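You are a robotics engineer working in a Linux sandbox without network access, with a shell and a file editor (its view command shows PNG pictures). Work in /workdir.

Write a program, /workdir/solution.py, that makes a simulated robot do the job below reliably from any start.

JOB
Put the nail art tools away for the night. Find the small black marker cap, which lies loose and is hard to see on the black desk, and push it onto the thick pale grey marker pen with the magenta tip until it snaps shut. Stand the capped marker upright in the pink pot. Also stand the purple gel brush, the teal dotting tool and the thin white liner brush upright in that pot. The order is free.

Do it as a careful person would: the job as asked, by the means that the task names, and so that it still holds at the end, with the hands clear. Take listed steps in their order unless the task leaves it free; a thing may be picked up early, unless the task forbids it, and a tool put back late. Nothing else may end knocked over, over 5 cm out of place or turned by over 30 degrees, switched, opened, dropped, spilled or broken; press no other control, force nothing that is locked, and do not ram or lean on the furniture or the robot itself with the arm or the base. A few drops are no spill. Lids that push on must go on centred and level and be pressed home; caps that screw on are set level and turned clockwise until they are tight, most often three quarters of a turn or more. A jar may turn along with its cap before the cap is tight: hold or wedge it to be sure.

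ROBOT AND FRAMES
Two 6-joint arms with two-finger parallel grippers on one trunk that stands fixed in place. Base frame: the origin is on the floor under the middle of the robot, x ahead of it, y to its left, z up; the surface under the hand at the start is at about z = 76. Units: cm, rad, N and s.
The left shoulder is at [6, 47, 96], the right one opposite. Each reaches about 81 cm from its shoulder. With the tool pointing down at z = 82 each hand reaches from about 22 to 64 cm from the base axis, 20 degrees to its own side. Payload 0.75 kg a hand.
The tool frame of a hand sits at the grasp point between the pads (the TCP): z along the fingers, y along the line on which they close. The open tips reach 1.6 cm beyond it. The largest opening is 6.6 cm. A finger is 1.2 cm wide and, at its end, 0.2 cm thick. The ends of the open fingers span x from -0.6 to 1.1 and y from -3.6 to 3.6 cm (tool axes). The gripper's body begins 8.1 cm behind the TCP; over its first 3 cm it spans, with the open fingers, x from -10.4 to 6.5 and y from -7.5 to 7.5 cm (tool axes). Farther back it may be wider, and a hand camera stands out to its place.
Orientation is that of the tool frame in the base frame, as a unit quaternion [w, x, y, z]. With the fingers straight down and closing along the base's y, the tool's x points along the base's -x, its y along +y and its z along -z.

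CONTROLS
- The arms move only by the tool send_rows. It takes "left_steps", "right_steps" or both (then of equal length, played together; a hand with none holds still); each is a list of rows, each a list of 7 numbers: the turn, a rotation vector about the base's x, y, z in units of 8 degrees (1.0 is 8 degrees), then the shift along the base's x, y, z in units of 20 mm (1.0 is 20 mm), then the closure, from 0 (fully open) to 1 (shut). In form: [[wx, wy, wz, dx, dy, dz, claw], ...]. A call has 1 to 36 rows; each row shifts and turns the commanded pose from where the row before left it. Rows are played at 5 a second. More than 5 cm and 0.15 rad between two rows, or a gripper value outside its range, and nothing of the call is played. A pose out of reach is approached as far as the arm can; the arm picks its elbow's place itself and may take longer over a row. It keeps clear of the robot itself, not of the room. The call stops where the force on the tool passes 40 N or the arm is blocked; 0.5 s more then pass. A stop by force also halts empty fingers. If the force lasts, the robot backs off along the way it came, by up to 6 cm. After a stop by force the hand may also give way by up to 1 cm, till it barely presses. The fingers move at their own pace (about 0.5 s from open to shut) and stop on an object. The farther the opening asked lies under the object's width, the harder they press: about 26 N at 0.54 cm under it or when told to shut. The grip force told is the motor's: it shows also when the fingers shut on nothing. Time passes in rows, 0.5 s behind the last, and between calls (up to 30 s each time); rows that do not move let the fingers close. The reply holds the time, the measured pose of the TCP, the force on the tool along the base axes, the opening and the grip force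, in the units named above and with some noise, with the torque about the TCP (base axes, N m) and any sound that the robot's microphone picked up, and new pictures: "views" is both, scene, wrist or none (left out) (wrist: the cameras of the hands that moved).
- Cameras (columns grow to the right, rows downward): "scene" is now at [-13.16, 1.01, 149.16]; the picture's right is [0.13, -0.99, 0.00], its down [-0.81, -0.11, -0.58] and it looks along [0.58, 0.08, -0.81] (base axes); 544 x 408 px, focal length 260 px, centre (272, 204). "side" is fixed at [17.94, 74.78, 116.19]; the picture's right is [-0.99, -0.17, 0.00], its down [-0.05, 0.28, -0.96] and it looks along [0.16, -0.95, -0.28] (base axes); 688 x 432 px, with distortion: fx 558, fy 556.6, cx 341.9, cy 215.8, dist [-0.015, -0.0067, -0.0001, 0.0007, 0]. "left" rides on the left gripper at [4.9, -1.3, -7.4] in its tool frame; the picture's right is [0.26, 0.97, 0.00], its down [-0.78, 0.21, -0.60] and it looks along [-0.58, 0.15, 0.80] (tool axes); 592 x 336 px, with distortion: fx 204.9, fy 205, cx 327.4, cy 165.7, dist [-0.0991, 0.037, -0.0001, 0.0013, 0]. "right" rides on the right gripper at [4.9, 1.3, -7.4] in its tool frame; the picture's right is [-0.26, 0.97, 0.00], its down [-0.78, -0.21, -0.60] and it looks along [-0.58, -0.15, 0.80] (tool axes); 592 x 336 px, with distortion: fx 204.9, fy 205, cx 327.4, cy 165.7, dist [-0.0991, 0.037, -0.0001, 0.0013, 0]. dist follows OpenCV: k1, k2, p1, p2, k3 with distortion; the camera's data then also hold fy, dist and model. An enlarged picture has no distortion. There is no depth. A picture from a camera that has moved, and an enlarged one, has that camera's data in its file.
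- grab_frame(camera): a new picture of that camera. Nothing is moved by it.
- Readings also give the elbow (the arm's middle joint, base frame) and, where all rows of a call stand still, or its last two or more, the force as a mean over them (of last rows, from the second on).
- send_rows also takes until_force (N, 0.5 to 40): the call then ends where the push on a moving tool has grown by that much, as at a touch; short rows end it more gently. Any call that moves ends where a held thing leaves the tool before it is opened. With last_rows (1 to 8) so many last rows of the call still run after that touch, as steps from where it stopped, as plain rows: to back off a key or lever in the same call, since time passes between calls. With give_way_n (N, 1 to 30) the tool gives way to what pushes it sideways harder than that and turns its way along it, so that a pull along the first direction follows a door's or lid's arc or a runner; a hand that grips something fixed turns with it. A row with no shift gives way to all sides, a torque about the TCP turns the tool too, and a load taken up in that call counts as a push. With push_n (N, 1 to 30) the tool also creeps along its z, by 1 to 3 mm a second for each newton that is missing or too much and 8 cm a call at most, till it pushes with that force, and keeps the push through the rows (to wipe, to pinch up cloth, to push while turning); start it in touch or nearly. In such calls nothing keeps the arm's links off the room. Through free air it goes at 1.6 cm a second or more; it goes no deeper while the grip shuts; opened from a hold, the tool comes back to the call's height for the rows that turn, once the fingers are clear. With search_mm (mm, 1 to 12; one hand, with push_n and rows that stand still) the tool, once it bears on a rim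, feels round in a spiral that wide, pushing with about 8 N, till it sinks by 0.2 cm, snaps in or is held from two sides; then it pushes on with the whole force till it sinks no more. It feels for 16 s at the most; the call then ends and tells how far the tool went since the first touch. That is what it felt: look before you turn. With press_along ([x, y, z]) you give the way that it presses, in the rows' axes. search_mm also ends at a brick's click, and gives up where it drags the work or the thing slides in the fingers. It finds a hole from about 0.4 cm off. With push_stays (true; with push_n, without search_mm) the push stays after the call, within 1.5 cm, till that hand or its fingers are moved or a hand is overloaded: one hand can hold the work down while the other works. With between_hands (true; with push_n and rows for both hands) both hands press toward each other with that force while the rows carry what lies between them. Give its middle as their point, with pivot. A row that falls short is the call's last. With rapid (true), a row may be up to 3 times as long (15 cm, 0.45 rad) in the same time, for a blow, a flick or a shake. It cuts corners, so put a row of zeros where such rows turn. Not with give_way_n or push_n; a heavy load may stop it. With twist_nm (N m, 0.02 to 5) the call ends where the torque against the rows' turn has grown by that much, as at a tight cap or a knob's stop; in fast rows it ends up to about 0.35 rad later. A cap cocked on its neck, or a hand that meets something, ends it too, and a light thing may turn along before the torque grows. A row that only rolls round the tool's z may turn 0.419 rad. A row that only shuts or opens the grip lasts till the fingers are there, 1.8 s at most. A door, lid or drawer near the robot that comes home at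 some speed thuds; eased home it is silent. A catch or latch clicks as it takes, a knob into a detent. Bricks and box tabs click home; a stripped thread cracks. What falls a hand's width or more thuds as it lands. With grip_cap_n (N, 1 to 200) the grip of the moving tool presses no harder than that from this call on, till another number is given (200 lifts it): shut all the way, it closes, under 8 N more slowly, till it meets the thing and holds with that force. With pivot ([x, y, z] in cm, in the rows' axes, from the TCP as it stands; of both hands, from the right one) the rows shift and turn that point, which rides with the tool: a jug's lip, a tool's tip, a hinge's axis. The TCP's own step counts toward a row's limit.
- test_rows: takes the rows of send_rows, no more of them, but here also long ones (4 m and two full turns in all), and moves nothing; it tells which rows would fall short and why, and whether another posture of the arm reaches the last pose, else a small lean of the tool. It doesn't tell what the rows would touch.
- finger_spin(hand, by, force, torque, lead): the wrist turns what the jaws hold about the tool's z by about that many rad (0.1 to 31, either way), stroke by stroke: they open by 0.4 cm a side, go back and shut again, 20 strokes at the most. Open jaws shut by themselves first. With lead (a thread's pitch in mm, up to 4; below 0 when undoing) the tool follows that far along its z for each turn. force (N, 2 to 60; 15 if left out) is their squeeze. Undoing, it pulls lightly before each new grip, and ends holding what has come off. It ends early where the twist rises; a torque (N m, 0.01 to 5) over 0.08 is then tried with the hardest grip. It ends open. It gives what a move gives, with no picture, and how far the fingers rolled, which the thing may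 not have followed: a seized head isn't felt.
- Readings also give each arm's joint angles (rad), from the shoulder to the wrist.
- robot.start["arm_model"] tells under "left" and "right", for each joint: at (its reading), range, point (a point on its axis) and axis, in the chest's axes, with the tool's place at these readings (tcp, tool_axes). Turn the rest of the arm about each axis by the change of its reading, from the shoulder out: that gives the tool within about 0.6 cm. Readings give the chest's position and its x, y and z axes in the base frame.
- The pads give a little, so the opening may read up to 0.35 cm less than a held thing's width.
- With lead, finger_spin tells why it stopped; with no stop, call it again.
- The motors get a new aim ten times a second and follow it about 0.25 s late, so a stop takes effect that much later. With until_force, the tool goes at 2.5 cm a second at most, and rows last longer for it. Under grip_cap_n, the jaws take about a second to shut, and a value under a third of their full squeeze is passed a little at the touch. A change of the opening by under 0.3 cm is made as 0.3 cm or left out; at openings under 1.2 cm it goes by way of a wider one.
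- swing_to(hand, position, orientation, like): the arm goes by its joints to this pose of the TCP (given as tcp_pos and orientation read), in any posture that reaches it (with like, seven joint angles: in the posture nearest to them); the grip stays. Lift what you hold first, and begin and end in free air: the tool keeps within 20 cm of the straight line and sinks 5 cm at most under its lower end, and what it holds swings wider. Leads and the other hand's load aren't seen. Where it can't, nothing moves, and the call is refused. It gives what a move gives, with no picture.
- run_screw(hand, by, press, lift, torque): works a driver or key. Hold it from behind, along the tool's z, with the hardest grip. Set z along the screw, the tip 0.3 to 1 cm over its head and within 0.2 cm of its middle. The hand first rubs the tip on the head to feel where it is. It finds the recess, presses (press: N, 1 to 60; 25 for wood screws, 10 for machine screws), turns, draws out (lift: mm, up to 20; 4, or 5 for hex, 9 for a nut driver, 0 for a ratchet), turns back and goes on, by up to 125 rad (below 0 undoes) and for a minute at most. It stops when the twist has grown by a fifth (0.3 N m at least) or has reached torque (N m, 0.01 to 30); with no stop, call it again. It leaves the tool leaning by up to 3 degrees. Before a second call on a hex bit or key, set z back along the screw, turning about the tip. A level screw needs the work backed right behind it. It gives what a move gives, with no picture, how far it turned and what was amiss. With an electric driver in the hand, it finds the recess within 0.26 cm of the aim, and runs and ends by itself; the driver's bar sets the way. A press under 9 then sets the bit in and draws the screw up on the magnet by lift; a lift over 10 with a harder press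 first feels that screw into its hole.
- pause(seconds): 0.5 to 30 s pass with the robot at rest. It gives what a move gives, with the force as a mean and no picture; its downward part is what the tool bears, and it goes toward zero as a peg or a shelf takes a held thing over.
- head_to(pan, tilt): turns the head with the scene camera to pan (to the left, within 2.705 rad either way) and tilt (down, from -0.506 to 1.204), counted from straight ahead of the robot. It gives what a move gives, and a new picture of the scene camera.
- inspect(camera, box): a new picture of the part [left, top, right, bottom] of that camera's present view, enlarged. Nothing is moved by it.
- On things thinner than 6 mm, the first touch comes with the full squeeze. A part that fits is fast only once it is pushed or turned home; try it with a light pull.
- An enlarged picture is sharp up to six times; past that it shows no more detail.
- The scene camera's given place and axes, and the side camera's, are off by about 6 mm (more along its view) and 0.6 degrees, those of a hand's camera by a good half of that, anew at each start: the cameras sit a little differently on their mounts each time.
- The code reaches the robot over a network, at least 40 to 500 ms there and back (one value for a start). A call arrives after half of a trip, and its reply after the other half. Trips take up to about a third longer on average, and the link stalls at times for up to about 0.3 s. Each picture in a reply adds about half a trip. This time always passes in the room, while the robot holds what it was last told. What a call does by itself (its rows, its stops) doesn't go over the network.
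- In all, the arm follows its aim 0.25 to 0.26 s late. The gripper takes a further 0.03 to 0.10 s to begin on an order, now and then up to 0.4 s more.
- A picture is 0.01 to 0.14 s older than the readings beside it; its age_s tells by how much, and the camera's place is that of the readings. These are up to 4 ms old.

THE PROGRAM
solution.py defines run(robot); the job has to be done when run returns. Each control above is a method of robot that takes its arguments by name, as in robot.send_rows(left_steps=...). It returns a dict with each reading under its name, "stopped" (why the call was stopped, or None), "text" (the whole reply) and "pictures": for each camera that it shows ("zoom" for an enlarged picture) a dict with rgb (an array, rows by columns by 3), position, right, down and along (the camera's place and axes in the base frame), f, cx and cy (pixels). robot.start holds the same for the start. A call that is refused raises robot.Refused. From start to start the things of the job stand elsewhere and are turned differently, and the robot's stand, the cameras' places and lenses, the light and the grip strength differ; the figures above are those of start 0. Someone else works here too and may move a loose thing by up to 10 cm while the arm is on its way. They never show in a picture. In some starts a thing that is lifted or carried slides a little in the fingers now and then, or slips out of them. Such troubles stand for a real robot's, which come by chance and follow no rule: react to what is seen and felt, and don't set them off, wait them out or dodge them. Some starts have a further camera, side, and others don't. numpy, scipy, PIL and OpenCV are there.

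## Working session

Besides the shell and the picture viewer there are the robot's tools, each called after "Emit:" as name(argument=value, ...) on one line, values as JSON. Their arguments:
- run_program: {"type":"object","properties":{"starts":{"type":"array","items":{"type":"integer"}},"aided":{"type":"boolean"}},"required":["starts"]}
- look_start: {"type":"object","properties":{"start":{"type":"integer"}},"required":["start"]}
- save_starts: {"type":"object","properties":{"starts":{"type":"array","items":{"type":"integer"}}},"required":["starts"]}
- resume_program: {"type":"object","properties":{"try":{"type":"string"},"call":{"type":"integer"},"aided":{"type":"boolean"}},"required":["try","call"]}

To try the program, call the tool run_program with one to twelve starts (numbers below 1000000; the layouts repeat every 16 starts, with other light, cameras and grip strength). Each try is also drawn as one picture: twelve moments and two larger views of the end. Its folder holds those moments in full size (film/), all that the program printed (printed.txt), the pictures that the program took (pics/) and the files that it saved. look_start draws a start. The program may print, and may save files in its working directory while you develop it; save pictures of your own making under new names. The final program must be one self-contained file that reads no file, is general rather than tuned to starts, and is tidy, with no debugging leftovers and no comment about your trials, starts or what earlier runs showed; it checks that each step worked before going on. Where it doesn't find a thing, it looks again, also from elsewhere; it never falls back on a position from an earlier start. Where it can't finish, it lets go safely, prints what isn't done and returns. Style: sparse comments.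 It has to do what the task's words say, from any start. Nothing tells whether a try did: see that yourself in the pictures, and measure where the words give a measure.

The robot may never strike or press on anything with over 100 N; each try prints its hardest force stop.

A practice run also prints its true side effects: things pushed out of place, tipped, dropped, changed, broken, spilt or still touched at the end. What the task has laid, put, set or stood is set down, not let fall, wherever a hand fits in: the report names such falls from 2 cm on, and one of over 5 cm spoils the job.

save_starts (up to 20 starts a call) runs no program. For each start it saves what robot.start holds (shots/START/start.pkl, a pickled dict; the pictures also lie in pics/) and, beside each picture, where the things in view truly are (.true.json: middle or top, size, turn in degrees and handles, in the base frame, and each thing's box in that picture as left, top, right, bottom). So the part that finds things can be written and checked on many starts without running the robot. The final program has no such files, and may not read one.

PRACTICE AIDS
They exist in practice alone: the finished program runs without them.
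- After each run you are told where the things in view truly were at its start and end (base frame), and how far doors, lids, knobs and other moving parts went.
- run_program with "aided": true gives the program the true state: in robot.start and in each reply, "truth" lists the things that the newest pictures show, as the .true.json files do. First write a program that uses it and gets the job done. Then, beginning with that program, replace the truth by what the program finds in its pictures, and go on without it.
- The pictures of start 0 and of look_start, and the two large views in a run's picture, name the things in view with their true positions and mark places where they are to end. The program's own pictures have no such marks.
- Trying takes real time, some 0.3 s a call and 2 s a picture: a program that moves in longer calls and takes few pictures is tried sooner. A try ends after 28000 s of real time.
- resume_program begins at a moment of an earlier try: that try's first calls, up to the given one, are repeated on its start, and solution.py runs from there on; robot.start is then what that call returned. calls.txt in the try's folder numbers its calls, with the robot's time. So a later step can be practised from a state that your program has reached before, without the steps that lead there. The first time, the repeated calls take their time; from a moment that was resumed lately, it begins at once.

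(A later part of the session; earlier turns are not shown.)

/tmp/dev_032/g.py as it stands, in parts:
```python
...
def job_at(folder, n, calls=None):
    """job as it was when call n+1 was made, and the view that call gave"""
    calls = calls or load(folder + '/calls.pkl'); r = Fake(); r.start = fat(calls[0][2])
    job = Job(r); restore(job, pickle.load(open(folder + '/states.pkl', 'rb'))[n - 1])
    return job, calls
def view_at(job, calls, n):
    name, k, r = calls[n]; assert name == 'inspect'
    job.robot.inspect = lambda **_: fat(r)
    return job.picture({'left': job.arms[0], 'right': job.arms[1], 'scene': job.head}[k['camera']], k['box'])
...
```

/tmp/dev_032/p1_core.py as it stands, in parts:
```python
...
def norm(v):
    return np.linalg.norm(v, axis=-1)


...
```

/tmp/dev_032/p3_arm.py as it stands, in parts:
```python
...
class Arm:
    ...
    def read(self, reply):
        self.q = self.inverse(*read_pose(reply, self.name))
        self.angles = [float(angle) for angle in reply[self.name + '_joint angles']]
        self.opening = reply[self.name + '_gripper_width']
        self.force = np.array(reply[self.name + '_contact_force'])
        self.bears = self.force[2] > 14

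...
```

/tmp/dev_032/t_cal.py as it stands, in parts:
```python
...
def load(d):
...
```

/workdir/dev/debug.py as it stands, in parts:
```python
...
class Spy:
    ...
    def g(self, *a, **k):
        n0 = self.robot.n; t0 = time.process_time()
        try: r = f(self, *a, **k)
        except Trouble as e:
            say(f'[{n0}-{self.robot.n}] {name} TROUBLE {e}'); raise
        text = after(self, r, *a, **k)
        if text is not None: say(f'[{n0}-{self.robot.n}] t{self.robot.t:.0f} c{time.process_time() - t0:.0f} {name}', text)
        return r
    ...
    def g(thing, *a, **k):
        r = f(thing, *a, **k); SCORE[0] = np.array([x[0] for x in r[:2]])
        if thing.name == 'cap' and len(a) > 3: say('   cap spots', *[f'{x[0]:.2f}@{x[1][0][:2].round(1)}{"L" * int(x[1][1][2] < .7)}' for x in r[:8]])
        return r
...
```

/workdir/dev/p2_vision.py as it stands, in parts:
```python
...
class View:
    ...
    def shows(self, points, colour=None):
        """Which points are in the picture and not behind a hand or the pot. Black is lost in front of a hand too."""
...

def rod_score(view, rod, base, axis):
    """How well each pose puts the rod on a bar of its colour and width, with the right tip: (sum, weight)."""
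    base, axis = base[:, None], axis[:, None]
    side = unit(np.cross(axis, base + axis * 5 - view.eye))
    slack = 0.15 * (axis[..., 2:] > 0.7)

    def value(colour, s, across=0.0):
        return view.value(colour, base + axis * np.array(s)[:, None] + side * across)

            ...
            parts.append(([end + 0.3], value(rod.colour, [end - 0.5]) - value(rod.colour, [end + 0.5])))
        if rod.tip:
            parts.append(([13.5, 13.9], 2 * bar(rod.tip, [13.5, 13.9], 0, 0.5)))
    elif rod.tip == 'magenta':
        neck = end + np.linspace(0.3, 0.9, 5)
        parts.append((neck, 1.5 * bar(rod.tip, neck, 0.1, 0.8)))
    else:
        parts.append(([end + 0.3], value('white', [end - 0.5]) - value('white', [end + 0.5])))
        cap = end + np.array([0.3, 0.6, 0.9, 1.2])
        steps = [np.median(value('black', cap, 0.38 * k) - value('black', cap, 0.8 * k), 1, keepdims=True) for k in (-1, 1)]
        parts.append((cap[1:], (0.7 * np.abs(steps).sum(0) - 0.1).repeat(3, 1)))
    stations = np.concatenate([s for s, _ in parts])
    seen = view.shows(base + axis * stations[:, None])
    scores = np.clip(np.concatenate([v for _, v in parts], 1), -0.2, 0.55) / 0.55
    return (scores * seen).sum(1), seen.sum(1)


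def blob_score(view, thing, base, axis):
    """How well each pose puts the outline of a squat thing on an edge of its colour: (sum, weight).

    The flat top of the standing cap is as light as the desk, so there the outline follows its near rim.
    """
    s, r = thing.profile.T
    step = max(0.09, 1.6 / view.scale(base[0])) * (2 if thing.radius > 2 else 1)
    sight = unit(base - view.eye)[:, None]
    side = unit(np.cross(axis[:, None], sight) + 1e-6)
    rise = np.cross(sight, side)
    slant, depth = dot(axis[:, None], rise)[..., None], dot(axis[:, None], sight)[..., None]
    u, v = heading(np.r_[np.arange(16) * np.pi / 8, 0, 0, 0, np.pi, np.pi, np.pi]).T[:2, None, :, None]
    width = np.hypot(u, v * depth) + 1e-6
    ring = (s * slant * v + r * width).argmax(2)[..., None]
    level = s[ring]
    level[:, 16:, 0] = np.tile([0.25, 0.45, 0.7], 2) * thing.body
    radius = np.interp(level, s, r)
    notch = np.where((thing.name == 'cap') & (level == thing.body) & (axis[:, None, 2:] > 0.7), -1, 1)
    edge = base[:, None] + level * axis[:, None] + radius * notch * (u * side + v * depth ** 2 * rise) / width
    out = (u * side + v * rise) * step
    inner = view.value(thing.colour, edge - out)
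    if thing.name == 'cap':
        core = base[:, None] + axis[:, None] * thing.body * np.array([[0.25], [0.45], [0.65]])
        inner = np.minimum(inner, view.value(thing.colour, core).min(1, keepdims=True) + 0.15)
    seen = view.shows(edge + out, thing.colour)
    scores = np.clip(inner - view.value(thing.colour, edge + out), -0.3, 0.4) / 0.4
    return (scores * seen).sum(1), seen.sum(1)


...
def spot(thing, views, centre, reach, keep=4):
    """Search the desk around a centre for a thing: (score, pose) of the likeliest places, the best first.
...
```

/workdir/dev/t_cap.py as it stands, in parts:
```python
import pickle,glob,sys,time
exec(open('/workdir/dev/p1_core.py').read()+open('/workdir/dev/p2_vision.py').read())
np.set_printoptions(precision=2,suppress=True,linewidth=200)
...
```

```bash
cd /workdir && cat dev/p3_arm.py; cat dev/debug.py dev/state.py dev/lose.py; cat dev/g.py dev/t_dir.py
```

```text
# ---------------------------------------------------------------- the robot's geometry and its errors

def camera_pose(picture):
    axes = np.stack([picture['right'], picture['down'], picture['along']], 1)
    return np.array(picture['position'], float), Rotation.from_matrix(axes).as_matrix()


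def read_pose(reply, side):
    w, x, y, z = reply[side + '_orientation']
    return np.array(reply[side + '_tcp_pos'], float), Rotation.from_quat([x, y, z, w]).as_matrix()


class Head:
    """The scene camera, kept still. Its error is a shift and a turn in its own axes."""

    name, SPREAD = 'scene', np.array([0.5, 0.5, 0.8, 0.01, 0.01, 0.01])

    def __init__(self, picture):
        self.lens, self.balance = picture, white_balance(picture['rgb'])
        self.error, self.doubt = np.zeros(len(self.SPREAD)), 0.3
        self.q = camera_pose(picture)

    def reading(self, picture):
        return camera_pose(picture)

    def placed(self, reading):
        position, axes = reading
        return position + axes @ self.error[:3], axes @ turn(self.error[3:])


class Lag:
    """How far each joint's command has to lead it: by a sag, and by a dead band along its way."""

    BAND = np.array([3.5, 18, 5.5, 1, 3, 2.5]) * 1e-3
    NOISE = np.array([2, 2.5, 3.5, 5, 5, 5]) * 1e-3

    def __init__(self):
        self.mean = np.c_[np.zeros(6), self.BAND]
        self.cov = np.array([np.diag([0.02, 0.2 * band]) ** 2 for band in self.BAND])

    def lead(self, way):
        return self.mean[:, 0] + way * self.mean[:, 1]

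    def learn(self, lead, moved, way):
        """A Kalman filter step for the joints that stand at an edge of their band."""
        self.cov[:, 0, 0] += (0.0015 + 0.04 * norm(moved)) ** 2
        edge = np.where(way, way, np.sign(moved) * (abs(moved) > 0.002))
        for k in np.flatnonzero(edge):
            row = np.array([1, edge[k]])
            gain = self.cov[k] @ row / (row @ self.cov[k] @ row + self.NOISE[k] ** 2)
            self.mean[k] += gain * (lead[k] - row @ self.mean[k])
            self.cov[k] -= np.outer(gain, row @ self.cov[k])
        self.mean[:, 1] = np.clip(self.mean[:, 1], 0.4 * self.BAND, 1.8 * self.BAND)


class Arm:
    """An arm with its gripper and camera. Its error holds the joints' offsets, a shift and a lean of the
    shoulder, and a shift and a turn of the camera's mount."""

    UPPER, FORE, HAND, BEND = 30.585, 30.0, 19.97, 0.19595
    SPREAD = np.array([0.04] * 6 + [0.6] * 3 + [0.006] * 2 + [0.3] * 3 + [0.006] * 3)
    GIVE = np.array([3.2, 4.2, 2.2, 1, 1, 1]) * 1e-3
    LOW = np.array([-0.8, -1.5, 0.8, -2.7, 0.33, -2.93])
    HIGH = np.array([2.2, 1.12, 2.8, 2.7, 2.1, 2.93])

    def __init__(self, name, start):
        self.name, self.mirror = name, -1 if name == 'left' else 1
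        self.shoulder = np.array([6.0, -47.0 * self.mirror, 96.0])
        self.error, self.doubt = np.zeros(len(self.SPREAD)), 0.6
        self.lens = start['pictures'][name]
        self.balance = white_balance(self.lens['rgb'])
        (position, rotation), (eye, axes) = read_pose(start, name), camera_pose(self.lens)
        self.mount = rotation.T @ (eye - position), rotation.T @ axes
        self.read(start)
        self.aim, self.lag, self.aim_known, self.claw = self.q, Lag(), True, 0.0
        self.load = self.hold = None
        inward = heading(1.15 * self.mirror)
        self.home = self.inverse(np.array([31, -33 * self.mirror, 101]), frame(0.25 * inward - Z, -inward))

    def read(self, reply):
        self.q = self.inverse(*read_pose(reply, self.name))
        self.angles = [float(angle) for angle in reply[self.name + '_joint angles']]
        self.opening = reply[self.name + '_gripper_width']
        self.force = np.array(reply[self.name + '_contact_force'])
        self.bears = self.force[2] > 14

    def chain(self, q):
        """Elbow, wrist and tool rotation for joint angles."""
        waist = about_z(self.mirror * q[0])
        elbow = self.shoulder + waist @ about_y(q[1] + self.BEND)[:, 2] * self.UPPER
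        forearm = waist @ about_y(q[1] + q[2])
        rotation = forearm @ about_z(self.mirror * q[3]) @ about_y(q[4]) @ about_z(self.mirror * q[5])
        return elbow, elbow + forearm[:, 2] * self.FORE, rotation

    def forward(self, q):
        _, wrist, rotation = self.chain(q)
        return wrist + rotation[:, 2] * self.HAND, rotation

    def inverse(self, position, rotation):
        wrist = position - rotation[:, 2] * self.HAND - self.shoulder
        cosine = (wrist @ wrist - self.UPPER ** 2 - self.FORE ** 2) / (2 * self.UPPER * self.FORE)
        bend = np.arccos(np.clip(cosine, -1, 1))
        lift = np.arctan2(norm(wrist[:2]), wrist[2]) - np.arctan2(self.FORE * np.sin(bend), self.UPPER + self.FORE * cosine)
        m = (about_z(bearing(wrist)) @ about_y(lift + bend)).T @ rotation
        return np.array([self.mirror * bearing(wrist), lift - self.BEND, bend + self.BEND, self.mirror * bearing(m[:, 2]),
                         np.arccos(np.clip(m[2, 2], -1, 1)), self.mirror * np.arctan2(m[2, 1], -m[2, 0])])

    def push(self, force):
        """The lead that the joints' commands need for the tool to push with a force."""
        moves = np.array([self.forward(self.q + step)[0] for step in np.eye(6) * 0.01]) - self.forward(self.q)[0]
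        return self.GIVE * (moves @ force)

    def lean(self):
        x, y = self.error[9:11]
        return about_y(y) @ np.roll(about_y(x), -1, (0, 1))

    def pose(self, q=None):
        """Where the tool truly is at these joint readings, or now."""
        position, rotation = self.forward((self.q if q is None else q) + self.error[:6])
        lean = self.lean()
        return self.shoulder + self.error[6:9] + lean @ (position - self.shoulder), lean @ rotation

    def joints(self, pose):
        """The joint readings at which the tool truly is at this pose."""
        back = self.lean().T
        return self.inverse(self.shoulder + back @ (pose[0] - self.shoulder - self.error[6:9]), back @ pose[1]) - self.error[:6]

    def strain(self, q):
        """A cost that grows towards the ends of the joints' useful ranges and is infinite beyond them."""
        slack = np.minimum(q - self.LOW, self.HIGH - q)
        return np.exp(-slack / [0.15, 0.15, 0.25, 0.15, 0.15, 0.15]).sum() if slack.min() > 0 else np.inf

    def reading(self, picture):
        eye, axes = camera_pose(picture)
        rotation = axes @ self.mount[1].T
        return self.inverse(eye - rotation @ self.mount[0], rotation)

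    def placed(self, q):
        position, rotation = self.pose(q)
        return position + rotation @ (self.mount[0] + self.error[11:14]), rotation @ turn(self.error[14:17]) @ self.mount[1]

    def parts(self, pose=None, opening=None):
        position, rotation = pose or self.pose()
        return position + hand_shape(round(self.opening if opening is None else opening, 1)) @ rotation.T

    def forearm(self):
        """The corners of a box around the forearm."""
        elbow, wrist, _ = self.chain(self.q + self.error[:6])
        return elbow + grid((-3.5, 3.5), (-3.5, 3.5), (-3, self.FORE + 3)) @ frame(wrist - elbow, Z).T

    def beads(self, pose=None, opening=None):
        """Spheres over the hand and along the forearm."""
        pose = pose or self.pose()
        parts = self.parts(pose, opening)
        shares = grid(*[span(0, 1, 0.25)] * 3)[:, None]
        weights = np.prod(np.where(grid([0, 1], [0, 1], [0, 1]), shares, 1 - shares), 2)
        points = np.concatenate([parts[:10].reshape(-1, 3), (weights @ parts[10:]).reshape(-1, 3)])
        forearm = np.linspace(*self.chain(self.joints(pose))[:2], 12)
        return np.r_[np.c_[points, np.full(len(points), 0.2)], np.c_[forearm, np.full(12, 4.5)]]

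    def carried(self, pose=None):
        """The pose of the load for a pose of the tool."""
        position, rotation = pose or self.pose()
        return position + rotation @ self.hold[0], rotation @ self.hold[1]

    def note_hold(self):
        self.hold = hold_of(self.pose(), self.load.pose)


def hold_of(tool, thing):
    """A thing's pose in the tool frame."""
    return (thing[0] - tool[0]) @ tool[1], thing[1] @ tool[1]


def tool_pose(hold, thing, pointing):
    """The tool's pose that puts a held thing at a pose, turned about its axis so that the fingers point some way."""
    across = Z if abs(hold[1][2]) < 0.85 else -X
    rotation = frame(thing[1], pointing) @ frame(hold[1], across).T
    return thing[0] - rotation @ hold[0], rotation


def shifted(pose, shift):
    return pose[0] + shift, pose[1]


def raised(pose, height):
    return shifted(pose, Z * height)


def backed(pose, distance):
    return shifted(pose, -distance * pose[1][:, 2])


def stand_gap(points):
    return np.maximum(points[..., 0] - STAND_EDGE, points[..., 2] - STAND_TOP).min()


def headroom(points):
    """Least distance from the desk, the things along its back and sides, and the robot's stand."""
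    x, y, z = points.reshape(-1, 3).T
    floor = DESK + np.clip((x - 53) * 0.5, 0, 2) + np.clip((x - 65) * 4, 0, 30) + np.clip((abs(y) - 38) * 1.5, 0, 13)
    return min((z - floor).min(), stand_gap(points))


def bead_gap(a, b):
    return (norm(a[:, None, :3] - b[:, :3]) - a[:, 3:] - b[:, 3]).min()


def hand_gap(pose, opening, beads):
    """Least distance from a hand to the spheres, or of its body to the room."""
    shape = hand_shape(round(opening, 1))
    local = (beads[:, :3] - pose[0]) @ pose[1]
    near = norm(local + 8 * Z) < 20
    outside = np.maximum(np.maximum(shape.min(1) - local[near, None], local[near, None] - shape.max(1)), 0)
    parts = pose[0] + shape @ pose[1].T
    return min((norm(outside) - beads[near, 3:]).min(initial=6), headroom(parts[10:]), stand_gap(parts[:10]))


def crowding(gap, least=0.25):
    return 3 * np.exp(-gap / 0.7) if gap > least else np.inf




# ================= development only
import pickle, time, traceback, os
np.set_printoptions(precision=2, suppress=True, linewidth=200)
NAMES = {'marker': 'marker pen', 'cap': 'marker cap', 'pot': 'brush pot'}
LOG, TRUTH, OUT, REC = [], {}, open('dev.txt', 'w'), open('calls.pkl', 'wb')
JOB, STATES, _init = [], {}, Scout.__init__
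def keep_job(s, r): _init(s, r); JOB.append(s)
Scout.__init__ = keep_job
def say(*a):
    print(*a, file=OUT, flush=True)
def slim(r):
    r = dict(r)
    r['pictures'] = {k: dict(p, rgb=cv2.imencode('.png', p['rgb'])[1]) for k, p in r.get('pictures', {}).items()}
    return r
class Spy:
    def __init__(s, robot):
        s.r, s.start, s.n, s.t, s.Refused = robot, robot.start, 0, 0, robot.Refused
        for t in robot.start.get('truth', []): TRUTH[t['name']] = t
        pickle.dump(('start', {}, slim(robot.start)), REC)
    def __getattr__(s, name):
        def f(**k):
            if JOB and JOB[0].head: STATES[s.n] = job_state(JOB[0])
            r = getattr(s.r, name)(**k); s.n += 1; s.t = r.get('time', s.t)
            pickle.dump((name, k, slim(r)), REC); REC.flush()
            for t in r.get('truth', []): TRUTH[t['name']] = t
            if r.get('stopped'): say('  STOP', s.n, r['stopped'])
            if 'out of reach' in r.get('text', ''): say('  STOP', s.n, [l for l in r['text'].split('\n') if 'out of reach' in l])
            for l in r.get('text', '').split('\n'):
                if 'sound' in l.lower() or 'hear' in l.lower(): say('  SOUND', s.n, l)
            if s.n > 1500: raise SystemExit('too many calls')
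            return r
        return f
def wrap(cls, name, after):
    f = getattr(cls, name)
    def g(self, *a, **k):
        n0 = self.robot.n; t0 = time.process_time()
        try: r = f(self, *a, **k)
        except Trouble as e:
            say(f'[{n0}-{self.robot.n}] {name} TROUBLE {e}'); raise
        text = after(self, r, *a, **k)
        if text is not None: say(f'[{n0}-{self.robot.n}] t{self.robot.t:.0f} c{time.process_time() - t0:.0f} {name}', text)
        return r
    setattr(cls, name, g)
def off(th):
    t = TRUTH.get(NAMES.get(th.name, th.name))
    return f"{th.name} {th.at(th.length / 2)} ax {th.axis}" + (f" d {th.at(th.length / 2) - t['centre']} tilt {t.get('tilt')}" if t else '')
def miss(arm, pose):
    p, R = arm.pose(); return f'{arm.name[0]} dp {p - pose[0]} dr {norm(turn_between(R, pose[1])):.3f} F {arm.force.round().astype(int)}'
wrap(Rig, 'settle', lambda s, r, arm, pose, tol: f'tol {tol} ' + miss(arm, pose))
wrap(Rig, 'grip', lambda s, r, arm, o: f'{arm.name} {o} -> {arm.opening}' if o == 0 else None)
wrap(Scout, 'locate', lambda s, r, th, *a, **k: f'{r} {SCORE[0]} ' + (off(th) if r else th.name))
wrap(Scout, 'locate_in_pot', lambda s, r, th, views: [[draw(v, th, th.pose) for v in views if r], f'{r} {SCORE[0]} ' + (off(th) + f' butt {(th.base - s.pot.base)[:2]} lean {np.degrees(np.arccos(th.axis[2])):.0f}' if r else th.name)][1])
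wrap(Scout, 'calibrate', lambda s, r: '\n'.join([''] + [f'{a.name} {np.degrees(a.error[:6])} {a.error[6:9]} {a.error[11:14]}' for a in s.arms] + [off(t) for t in s.rods if t.base is not None]))
wrap(Scout, 'find_cap', lambda s, r: off(s.cap))
wrap(Job, 'take', lambda s, r, arm, th, g: f'{arm.name} {off(th)} grasp {np.array(g.args[1:])} hold {arm.hold[0]} {arm.hold[1]}')
wrap(Job, 'check_hold', lambda s, r, arm, *a: f'{r:.2f} {off(arm.load)} hold {arm.hold[0]} {arm.hold[1]}')
wrap(Job, 'plan_capping', lambda s, r: f'{len(r)} ' + (f'cost {r[0][0]:.1f} {r[0][1].name} foot {r[0][3]} point {r[0][4]} pick {np.array(r[0][5].args[1:])}' if r else ''))
wrap(Job, 'sight_seat', lambda s, r, arm: f'{r - s.marker.at(s.marker.body)} {off(s.cap)}')
def true_gap():
    c, m = TRUTH.get('marker cap'), TRUTH.get('marker pen')
    return f"true {np.array(c['centre']) - m['centre'] - [0, 0, 5.3]} tilt {c['tilt']} {m['tilt']}" if c and m else ''
wrap(Job, 'sight_mouth', lambda s, r, arm, seat: f'{r is not seat} {s.cap.base - r} F {arm.force.round()} w {arm.opening} {true_gap()}')
wrap(Job, 'start_cap', lambda s, r, arm, p: '')
wrap(Job, 'press', lambda s, r, arm, home: f'{r} {miss(arm, home)} w {arm.opening}')
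wrap(Job, 'neck_shows', lambda s, r: f'{r}')
wrap(Job, 'put_down', lambda s, r, arm: arm.name)
wrap(Job, 'let_go', lambda s, r, arm, st: f'{arm.name} {st}')
wrap(Job, 'slots', lambda s, r, arm, rod, hold: f'{arm.name} {len(r)} ' + (f'cost {r[0][0]:.1f} point {r[0][1][1][:, 2]} axis {r[0][1][1] @ hold[1]}' if r else ''))
_command = Rig.command
def command(s, arm, aims, pace=3.0, rest=1):
    try: return _command(s, arm, aims, pace, rest)
    finally:
        if pace == .3 and rest == 2: say('   push', s.robot.n, arm.pose()[0], arm.force, arm.opening, true_gap())
Rig.command = command
SCORE = [None]
def scored(f):
    def g(thing, *a, **k):
        r = f(thing, *a, **k); SCORE[0] = np.array([x[0] for x in r[:2]])
        if thing.name == 'cap' and len(a) > 3: say('   cap spots', *[f'{x[0]:.2f}@{x[1][0][:2].round(1)}{"L" * int(x[1][1][2] < .7)}' for x in r[:8]])
        return r
    return g
spot, spot_in_pot = scored(spot), scored(spot_in_pot)
_fit = fit
def fit(thing, views, family, start, spread, *a, **k):
    x, share = _fit(thing, views, family, start, spread, *a, **k)
    if len(x) != 5 or len(views) > 1:
        if share < .6 or len(x) == 5: say(f'    fit {thing.name} share {share:.2f} x {x if len(x) == 5 else x - start}', *[(v.drift * 1e3).round() for v in k.get('drifting', ())])
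        if len(x) != 5 or not np.any(start):
            for v in views[:3]: draw(v, thing, family(x))
    return x, share
def draw(v, thing, pose):
    im = (255 * (np.clip(v.rgb, 0, 255) / 255) ** .6).astype(np.uint8)[..., ::-1].copy(); e = Edges(v, thing, pose, .1)
    s, o, _ = outline(v, thing, pose)
    for p in v.project(pose[0] + np.outer(s, pose[1]) + o): cv2.circle(im, tuple(np.clip(p, -9, 999).astype(int).tolist()), 1, (0, 0, 255))
    for p, m in zip(e.pixels, e.misfit(pose)): cv2.circle(im, tuple(p.astype(int).tolist()), 1, (0, 255, 0) if abs(m) < 2.5 else (255, 128, 0))
    LOG.append(0); cv2.imwrite(f'fit_{SPY.n:03d}_{len(LOG):03d}_{thing.name[:3]}_{v.camera.name}.jpg', im)
_run = run
def run(robot):
    global SPY
    SPY = Spy(robot)
    try: _run(SPY)
    except Exception: say(traceback.format_exc()); print('EXCEPTION')
    pickle.dump(STATES, open('states.pkl', 'wb'))
    say('calls', SPY.n, 'time', SPY.t, 'cpu', time.process_time())
_route = Rig.route
def route(s, arm, target):
    try: return _route(s, arm, target)
    except Trouble:
        beads = s.obstacles(arm)
        say('   no route', s.robot.n, [f.name for f in traceback.extract_stack()[-4:-1]], arm.name, arm.pose()[0], arm.pose()[1][:, 2], arm.pose(target)[0], arm.pose(target)[1][:, 2], 'room', round(s.room(arm, arm.q, beads), 1), round(s.room(arm, target, beads), 1), 'other', s.other(arm).pose()[0]); raise
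Rig.route = route
wrap(Scout, 'watch_pot', lambda s, r, arm: f'{arm.name} tcp {arm.pose()[0]} eye {arm.placed(arm.q)[0]} room {s.room(arm, arm.q, s.obstacles(arm)):.1f}')

wrap(Job, 'track_pot', lambda s, r, views: f'{r:.2f}' if r > 0.6 else None)
wrap(Job, 'mind_pot', lambda s, r: f'{r:.2f}' if r else None)


# ================= development only: state of the job between calls
import copy
def job_state(job):
    def plain(o, skip=()): return {k: copy.deepcopy(v) for k, v in vars(o).items() if k not in skip}
    return dict(arms=[dict(plain(a, ('lens', 'lag', 'load')), lag=plain(a.lag), load=a.load and a.load.name) for a in job.arms],
                head=job.head and dict(plain(job.head, ('lens',)), lens={k: v for k, v in job.head.lens.items() if k != 'rgb'}, shape=job.head.lens['rgb'].shape),
                things={k: plain(t) for k, t in job.things.items()}, calibrated=job.calibrated)
def restore(job, state):
    for k, t in job.things.items(): vars(t).update(state['things'][k])
    for a, s in zip(job.arms, state['arms']):
        s = dict(s); vars(a.lag).update(s.pop('lag')); load = s.pop('load'); vars(a).update(s); a.load = load and job.things[load]
    h = dict(state['head']); h['lens'] = dict(h['lens'], rgb=np.zeros(h.pop('shape'), np.uint8))
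    job.head = Head.__new__(Head); vars(job.head).update(h); job.calibrated = state['calibrated']

# ================= development only: pretend that the pot is not found
import random
LOSE = {'n': 0, 'at': {random.choice([3, 4, 5, 6, 7, 8]), random.randint(10, 40)}, 'now': False}
_mind, _track, _follow = Job.mind_pot, Job.track_pot, Scout.follow_pot
def tick():
    LOSE['n'] += 1
    if LOSE['n'] in LOSE['at']:
        say('  PRETEND', SPY.n, [f.name for f in traceback.extract_stack()[-9:-2] if f.name != 'g'])
        return True
def mind(s):
    if tick():
        LOSE['now'] = True
        return _track(s, [])
    return _mind(s)
def track(s, views):
    LOSE['now'] = bool(tick())
    return _track(s, views)
def follow(s, views):
    if LOSE['now']:
        LOSE['now'] = False
        return np.inf
    return _follow(s, views)
Job.mind_pot, Job.track_pot, Scout.follow_pot = mind, track, follow
import sys, pickle, numpy as np
sys.path.insert(0,'/workdir/dev'); from calls import load
np.set_printoptions(precision=2, suppress=True, linewidth=220)
exec(''.join(open(f'/workdir/dev/{p}.py').read() for p in('p1_core','p2_vision','p3_arm','p4_cal','p5_rig','p6_find','p7_job','state')))
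def fat(r): return dict(r, pictures={k: dict(p, rgb=cv2.imdecode(p['rgb'], 1)) for k, p in r.get('pictures', {}).items()})
class Fake:
    class Refused(Exception): pass
def job_at(folder, n, calls=None):
    """job as it was when call n+1 was made, and the view that call gave"""
    calls = calls or load(folder + '/calls.pkl'); r = Fake(); r.start = fat(calls[0][2])
    job = Job(r); restore(job, pickle.load(open(folder + '/states.pkl', 'rb'))[n - 1])
    return job, calls
def view_at(job, calls, n):
    name, k, r = calls[n]; assert name == 'inspect'
    job.robot.inspect = lambda **_: fat(r)
    return job.picture({'left': job.arms[0], 'right': job.arms[1], 'scene': job.head}[k['camera']], k['box'])
def overlay(v, thing, pose, gamma=.6):
    im = (255 * (np.clip(v.rgb, 0, 255) / 255) ** gamma).astype(np.uint8)[..., ::-1].copy(); e = Edges(v, thing, pose, .1)
    s, o, _ = outline(v, thing, pose)
    for p in v.project(pose[0] + np.outer(s, pose[1]) + o): cv2.circle(im, tuple(np.clip(p, -9, 999).astype(int).tolist()), 1, (0, 0, 255))
    for p, m in zip(e.pixels, e.misfit(pose)): cv2.circle(im, tuple(p.astype(int).tolist()), 1, (0, 255, 0) if abs(m) < 2.5 else (255, 128, 0))
    return im
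exec(open('/workdir/dev/g.py').read())
for folder in ['runs/021_start29', 'runs/032_start82', 'runs/033_start86', 'runs/033_start87']:
    calls = load(folder + '/calls.pkl'); states = pickle.load(open(folder + '/states.pkl', 'rb')); count = 0
    for n, (name, k, r) in enumerate(calls):
        truth = {t['name']: t for t in r.get('truth', [])}
        if name != 'inspect' or 'marker pen' not in truth or 'marker cap' not in truth or n - 1 not in states: continue
        a, b = np.array(truth['marker pen']['centre']), np.array(truth['marker cap']['centre'])
        if a[2] > 77 or abs(norm(a - b) - 5.3) > 0.3 or count >= 7: continue
        job, _ = job_at(folder, n, calls); v = view_at(job, calls, n)
        m = job.marker; m.tip, m.length = 'black', 12.3
        if not v.shows(np.array([a - (b - a), a, b])).all(): continue
        count += 1
        found = spot(m, [v], a[:2], 2.5)
        right = max([s for s, p in found if p[1] @ (b - a) > 0] + [0]); wrong = max([s for s, p in found if p[1] @ (b - a) < 0] + [0])
        print(n, k['camera'], f'{right:.2f} {right - wrong:+.2f};', end=' ')
print()
import glob
for folder in sorted(glob.glob('runs/03[12]_start*'))[::2]:
    text = open(folder + '/dev.txt').read().split('\n')
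    ns = [int(l.split('-')[0][1:]) for l in text if 'locate_in_pot' in l and ' marker' in l]
    old = [l.split('[')[2].split()[0] for l in text if 'locate_in_pot' in l and ' marker' in l]
    calls = load(folder + '/calls.pkl'); res = []
    for n, o in list(zip(ns, old))[::3]:
        if any(calls[k][0] != 'inspect' for k in (n - 2, n - 1, n)): continue
        job, _ = job_at(folder, n, calls); views = [view_at(job, calls, k) for k in (n - 2, n - 1, n)]
        job.follow_pot(views)
        res.append(f'{o}>{spot_in_pot(job.marker, job.pot, views)[0][0]:.2f}')
    print(folder[-2:], *res, end=' | ')
```

```bash
cd /workdir && cat dev/t_holds.py; timeout 200 python3 dev/t_holds.py 030 031 032 033 | tail -40; cat dev/ed.py; cat dev/log.sh
```

```text
import sys, glob, re, numpy as np
rows = []
for d in sorted(sum((glob.glob(f'runs/{p}_start*') for p in sys.argv[1:]), [])):
    shares = []
    lines = open(d + '/dev.txt').read().split('\n')
    for i, line in enumerate(lines):
        m = re.match(r'\s+fit (\w+)[\w ]* share ([\d.]+)', line)
        if m: shares.append(float(m[2])); continue
        m = re.match(r'\[(\d+)-(\d+)\] t\d+ c\d+ check_hold ([\d.]+) (\w+)[\w ]* \[(.*?)\] ax \[(.*?)\] d \[(.*?)\] tilt (\d+)', line)
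        if m:
            ax, dd = np.array(m[6].split(), float), np.array(m[7].split(), float)
            rows.append((d[5:], int(m[2]), int(m[2]) - int(m[1]), m[4], float(m[3]), shares[-3:], np.linalg.norm(dd), np.degrees(np.arccos(min(1, ax[2]))), int(m[8])))
        shares = []
for kind in (1, 3):
    sel = [r for r in rows if r[2] == kind]
    print('views', kind, len(sel))
    for name in ('marker', 'gel', 'dotting', 'liner'):
        s = [r[5][-1] for r in sel if r[3] == name and r[5]]
        if s: print('  ', name, len(s), np.percentile(s, [0, 5, 10, 25, 50, 90]).round(2))
for r in rows:
    if r[4] > 0.9 or r[6] > 0.75 or abs(r[7] - r[8]) > 3.5 or (r[5] and r[5][-1] < 0.55):
        print(*r[:6], f'd {r[6]:.2f} tilt {r[7]:.0f} true {r[8]}')
views 1 167
   marker 41 [0.44 0.69 0.71 0.74 0.81 0.88]
   gel 43 [0.88 0.91 0.91 0.93 0.93 0.94]
   dotting 41 [0.73 0.85 0.89 0.93 0.93 0.94]
   liner 42 [0.79 0.81 0.81 0.84 0.89 0.96]
views 3 112
   marker 111 [0.24 0.75 0.79 0.82 0.85 0.91]
   liner 1 [0.77 0.77 0.77 0.77 0.77 0.77]
030_start52 66 3 marker 0.18 [0.89, 0.89] d 0.86 tilt 0 true 1
030_start52 71 3 marker 0.14 [0.85, 0.85] d 0.90 tilt 0 true 0
030_start52 132 1 marker 0.19 [0.77, 0.79] d 0.75 tilt 11 true 11
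030_start52 168 1 gel 0.22 [0.91, 0.91] d 0.83 tilt 11 true 12
030_start52 202 1 dotting 0.19 [0.9, 0.93] d 0.77 tilt 11 true 12
030_start52 236 1 liner 0.46 [0.51, 0.85] d 0.84 tilt 11 true 11
030_start53 219 1 liner 4.37 [0.82, 0.45, 0.82] d 0.67 tilt 26 true 26
030_start57 64 3 marker 0.33 [0.83, 0.84] d 0.98 tilt 0 true 1
030_start57 69 3 marker 0.24 [0.84, 0.84] d 1.08 tilt 0 true 0
030_start57 109 1 marker 0.43 [0.61, 0.69] d 0.85 tilt 11 true 12
030_start57 146 1 gel 0.16 [0.94, 0.94] d 0.98 tilt 11 true 12
030_start57 182 1 dotting 0.31 [0.85, 0.85] d 0.92 tilt 11 true 11
030_start57 220 1 liner 0.29 [0.41, 0.81] d 0.93 tilt 11 true 12
030_start60 189 1 dotting 4.2 [0.73, 0.2, 0.73] d 0.42 tilt 24 true 24
031_start62 166 1 gel 0.91 [0.93, 0.93] d 0.38 tilt 11 true 12
031_start69 63 3 marker 0.33 [0.65, 0.75] d 0.75 tilt 0 true 1
031_start69 68 3 marker 0.11 [0.78, 0.78] d 0.80 tilt 0 true 0
031_start69 188 1 dotting 0.55 [0.93, 0.93] d 0.77 tilt 11 true 11
033_start85 221 1 liner 0.35 [0.93, 0.93] d 0.77 tilt 11 true 12
033_start85 270 3 marker 2.4 [0.84, 0.38, 0.84] d 0.40 tilt 73 true 74
033_start85 367 1 marker 0.35 [0.65, 0.83] d 0.81 tilt 8 true 10
033_start86 136 1 gel 1.95 [0.93, 0.93] d 0.26 tilt 0 true 2
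033_start86 462 3 marker 1.4 [0.89, 0.89] d 0.43 tilt 11 true 10
033_start86 579 1 marker 2.41 [0.65, 0.58, 0.65] d 0.92 tilt 23 true 10
033_start86 586 1 marker 0.2 [0.39, 0.44] d 0.78 tilt 8 true 8
033_start86 600 3 marker 0.0 [0.24, 0.18, 0.24] d 2.72 tilt 11 true 55
033_start86 676 3 marker 0.0 [0.33, 0.32] d 2.68 tilt 63 true 127
033_start86 688 3 marker 0.0 [0.32, 0.29] d 2.78 tilt 63 true 127
033_start89 194 1 liner 0.32 [0.93, 0.93] d 0.76 tilt 11 true 11
033_start89 324 1 marker 0.31 [0.69, 0.73] d 0.82 tilt 11 true 11
def sub(path, old, new):
    path='/workdir/dev/'+path; s=open(path).read(); assert s.count(old)==1,(path,old,s.count(old)); open(path,'w').write(s.replace(old,new))
def between(path, a, b, new):
    path='/workdir/dev/'+path; s=open(path).read(); i=s.index(a); j=s.index(b,i); open(path,'w').write(s[:i]+new+s[j:])
#!/bin/bash
# log.sh run from to : compact view of dev.txt
grep -vE " settle |slots|cap spots|  push|    fit .* share (0\.[6-9]|1\.)" runs/$1/dev.txt | sed 's/\. / /g; s/  */ /g; s/\[ /[/g; s/ \]/]/g; s/ c[0-9]* / /' | cut -c1-${4:-150} | sed -n "${2:-1},${3:-999}p"
```

```bash
cd /workdir && timeout 500 python3 dev/t_dir.py
```

```text
141 scene 0.93 +0.07; 148 right 0.93 +0.05; 127 scene 0.86 +0.01; 134 right 0.93 +0.02; 700 scene 0.93 +0.05; 707 left 0.93 +0.05; 722 right 0.93 +0.01; 724 right 0.93 +0.01; 729 left 0.83 +0.04; 759 scene 0.93 +0.06; 769 left 0.93 +0.03; 318 scene 0.93 +0.11; 327 left 0.93 +0.09; 329 scene 0.93 +0.10; 338 left 0.93 +0.09; 340 scene 0.93 +0.10; 349 left 0.93 +0.08; 351 scene 0.93 +0.12; 
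61 0.51>0.63 0.47>0.67 0.54>0.68 | 63 0.47>0.73 0.66>0.79 0.69>0.78 | 65 0.53>0.66 0.56>0.70 0.64>0.74 | 67 0.41>0.65 0.49>0.71 0.46>0.67 | 69 0.39>0.64 0.58>0.60 0.59>0.64 | 71 0.47>0.59 0.58>0.71 0.55>0.62 | 07 0.5>0.71 0.55>0.74 0.53>0.72 | 74 0.57>0.69 0.73>0.80 0.65>0.65 | 76 0.43>0.72 0.58>0.79 0.51>0.65 | 78 0.51>0.70 0.66>0.77 0.5>0.66 | 80 0.45>0.60 0.55>0.70 0.42>0.59 | 82 0.56>0.69 0.55>0.77 0.43>0.72 | 
```

```bash
cd /workdir && diff /tmp/dev_032/p2_vision.py dev/p2_vision.py; cat > dev/t_dir2.py <<'EOF'
exec(open('/workdir/dev/g.py').read())
import os
cases = []
for folder in ['runs/021_start29', 'runs/032_start82', 'runs/033_start86', 'runs/033_start87']:
    calls = load(folder + '/calls.pkl'); states = pickle.load(open(folder + '/states.pkl', 'rb')); count = 0
    for n, (name, k, r) in enumerate(calls):
        truth = {t['name']: t for t in r.get('truth', [])}
        if name != 'inspect' or 'marker pen' not in truth or 'marker cap' not in truth or n - 1 not in states: continue
        a, b = np.array(truth['marker pen']['centre']), np.array(truth['marker cap']['centre'])
        if a[2] > 77 or abs(norm(a - b) - 5.3) > 0.3 or count >= 7: continue
        job, _ = job_at(folder, n, calls); v = view_at(job, calls, n)
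        m = job.marker; m.tip, m.length = 'black', 12.3
        if not v.shows(np.array([a - (b - a), a, b])).all(): continue
        count += 1
        cases.append((n, k['camera'], m, v, a, b))
src = open('/workdir/dev/p2_vision.py').read()
src = src[src.index('def rod_score'):src.index('def blob_score')]
for st, inner, gain, off in [('0.3, 0.6, 0.9, 1.2', 0.38, 0.7, 0.1), ('0.7, 0.95, 1.2, 1.45', 0.33, 0.7, 0.1), ('0.7, 0.95, 1.2, 1.45', 0.33, 0.4, 0.1), ('0.8, 1.0, 1.2, 1.4', 0.3, 0.5, 0.1), ('0.6, 0.9, 1.2, 1.5', 0.3, 0.5, 0.1)]:
    exec(src.replace('0.3, 0.6, 0.9, 1.2', st).replace('0.38 * k', f'{inner} * k').replace('0.7 * np.abs(steps).sum(0) - 0.1', f'{gain} * np.abs(steps).sum(0) - {off}'))
    out = []
    for n, cam, m, v, a, b in cases:
        found = spot(m, [v], a[:2], 2.5)
        right = max([s for s, p in found if p[1] @ (b - a) > 0] + [0]); wrong = max([s for s, p in found if p[1] @ (b - a) < 0] + [0])
        out.append(f'{right:.2f}{right - wrong:+.2f}')
    print(st, inner, gain, off, ':', *out)
EOF
timeout 550 python3 dev/t_dir2.py
```

```text
206c206,208
<         parts.append(([end + 0.8, end + 1.5], bar('black', [end + 0.8, end + 1.5], 0.2, 0.8)))
---
>         cap = end + np.array([0.3, 0.6, 0.9, 1.2])
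>         steps = [np.median(value('black', cap, 0.38 * k) - value('black', cap, 0.8 * k), 1, keepdims=True) for k in (-1, 1)]
>         parts.append((cap[1:], (0.7 * np.abs(steps).sum(0) - 0.1).repeat(3, 1)))
0.3, 0.6, 0.9, 1.2 0.38 0.7 0.1 : 0.93+0.07 0.93+0.05 0.86+0.01 0.93+0.02 0.93+0.05 0.93+0.05 0.93+0.01 0.93+0.01 0.83+0.04 0.93+0.06 0.93+0.03 0.93+0.11 0.93+0.09 0.93+0.10 0.93+0.09 0.93+0.10 0.93+0.08 0.93+0.12
0.7, 0.95, 1.2, 1.45 0.33 0.7 0.1 : 0.93+0.13 0.93+0.12 0.90+0.09 0.93+0.13 0.93+0.11 0.93+0.10 0.93+0.14 0.93+0.11 0.83-0.01 0.93+0.12 0.93+0.04 0.93+0.17 0.93+0.06 0.93+0.17 0.93+0.05 0.93+0.18 0.93+0.05 0.93+0.16
0.7, 0.95, 1.2, 1.45 0.33 0.4 0.1 : 0.85+0.05 0.93+0.12 0.79-0.01 0.92+0.12 0.89+0.12 0.93+0.16 0.93+0.15 0.93+0.13 0.83+0.07 0.88+0.12 0.93+0.13 0.93+0.20 0.93+0.14 0.93+0.20 0.93+0.16 0.93+0.18 0.93+0.14 0.93+0.20
0.8, 1.0, 1.2, 1.4 0.3 0.5 0.1 : 0.91+0.10 0.93+0.12 0.81+0.01 0.93+0.13 0.93+0.14 0.93+0.12 0.93+0.15 0.93+0.12 0.83-0.01 0.93+0.14 0.93+0.05 0.93+0.19 0.93+0.14 0.93+0.19 0.93+0.16 0.93+0.18 0.93+0.10 0.93+0.18
0.6, 0.9, 1.2, 1.5 0.3 0.5 0.1 : 0.89+0.09 0.93+0.12 0.83+0.03 0.93+0.13 0.93+0.13 0.93+0.12 0.93+0.12 0.93+0.13 0.83+0.04 0.93+0.13 0.93+0.07 0.93+0.19 0.93+0.14 0.93+0.15 0.93+0.14 0.93+0.15 0.93+0.15 0.93+0.18
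```

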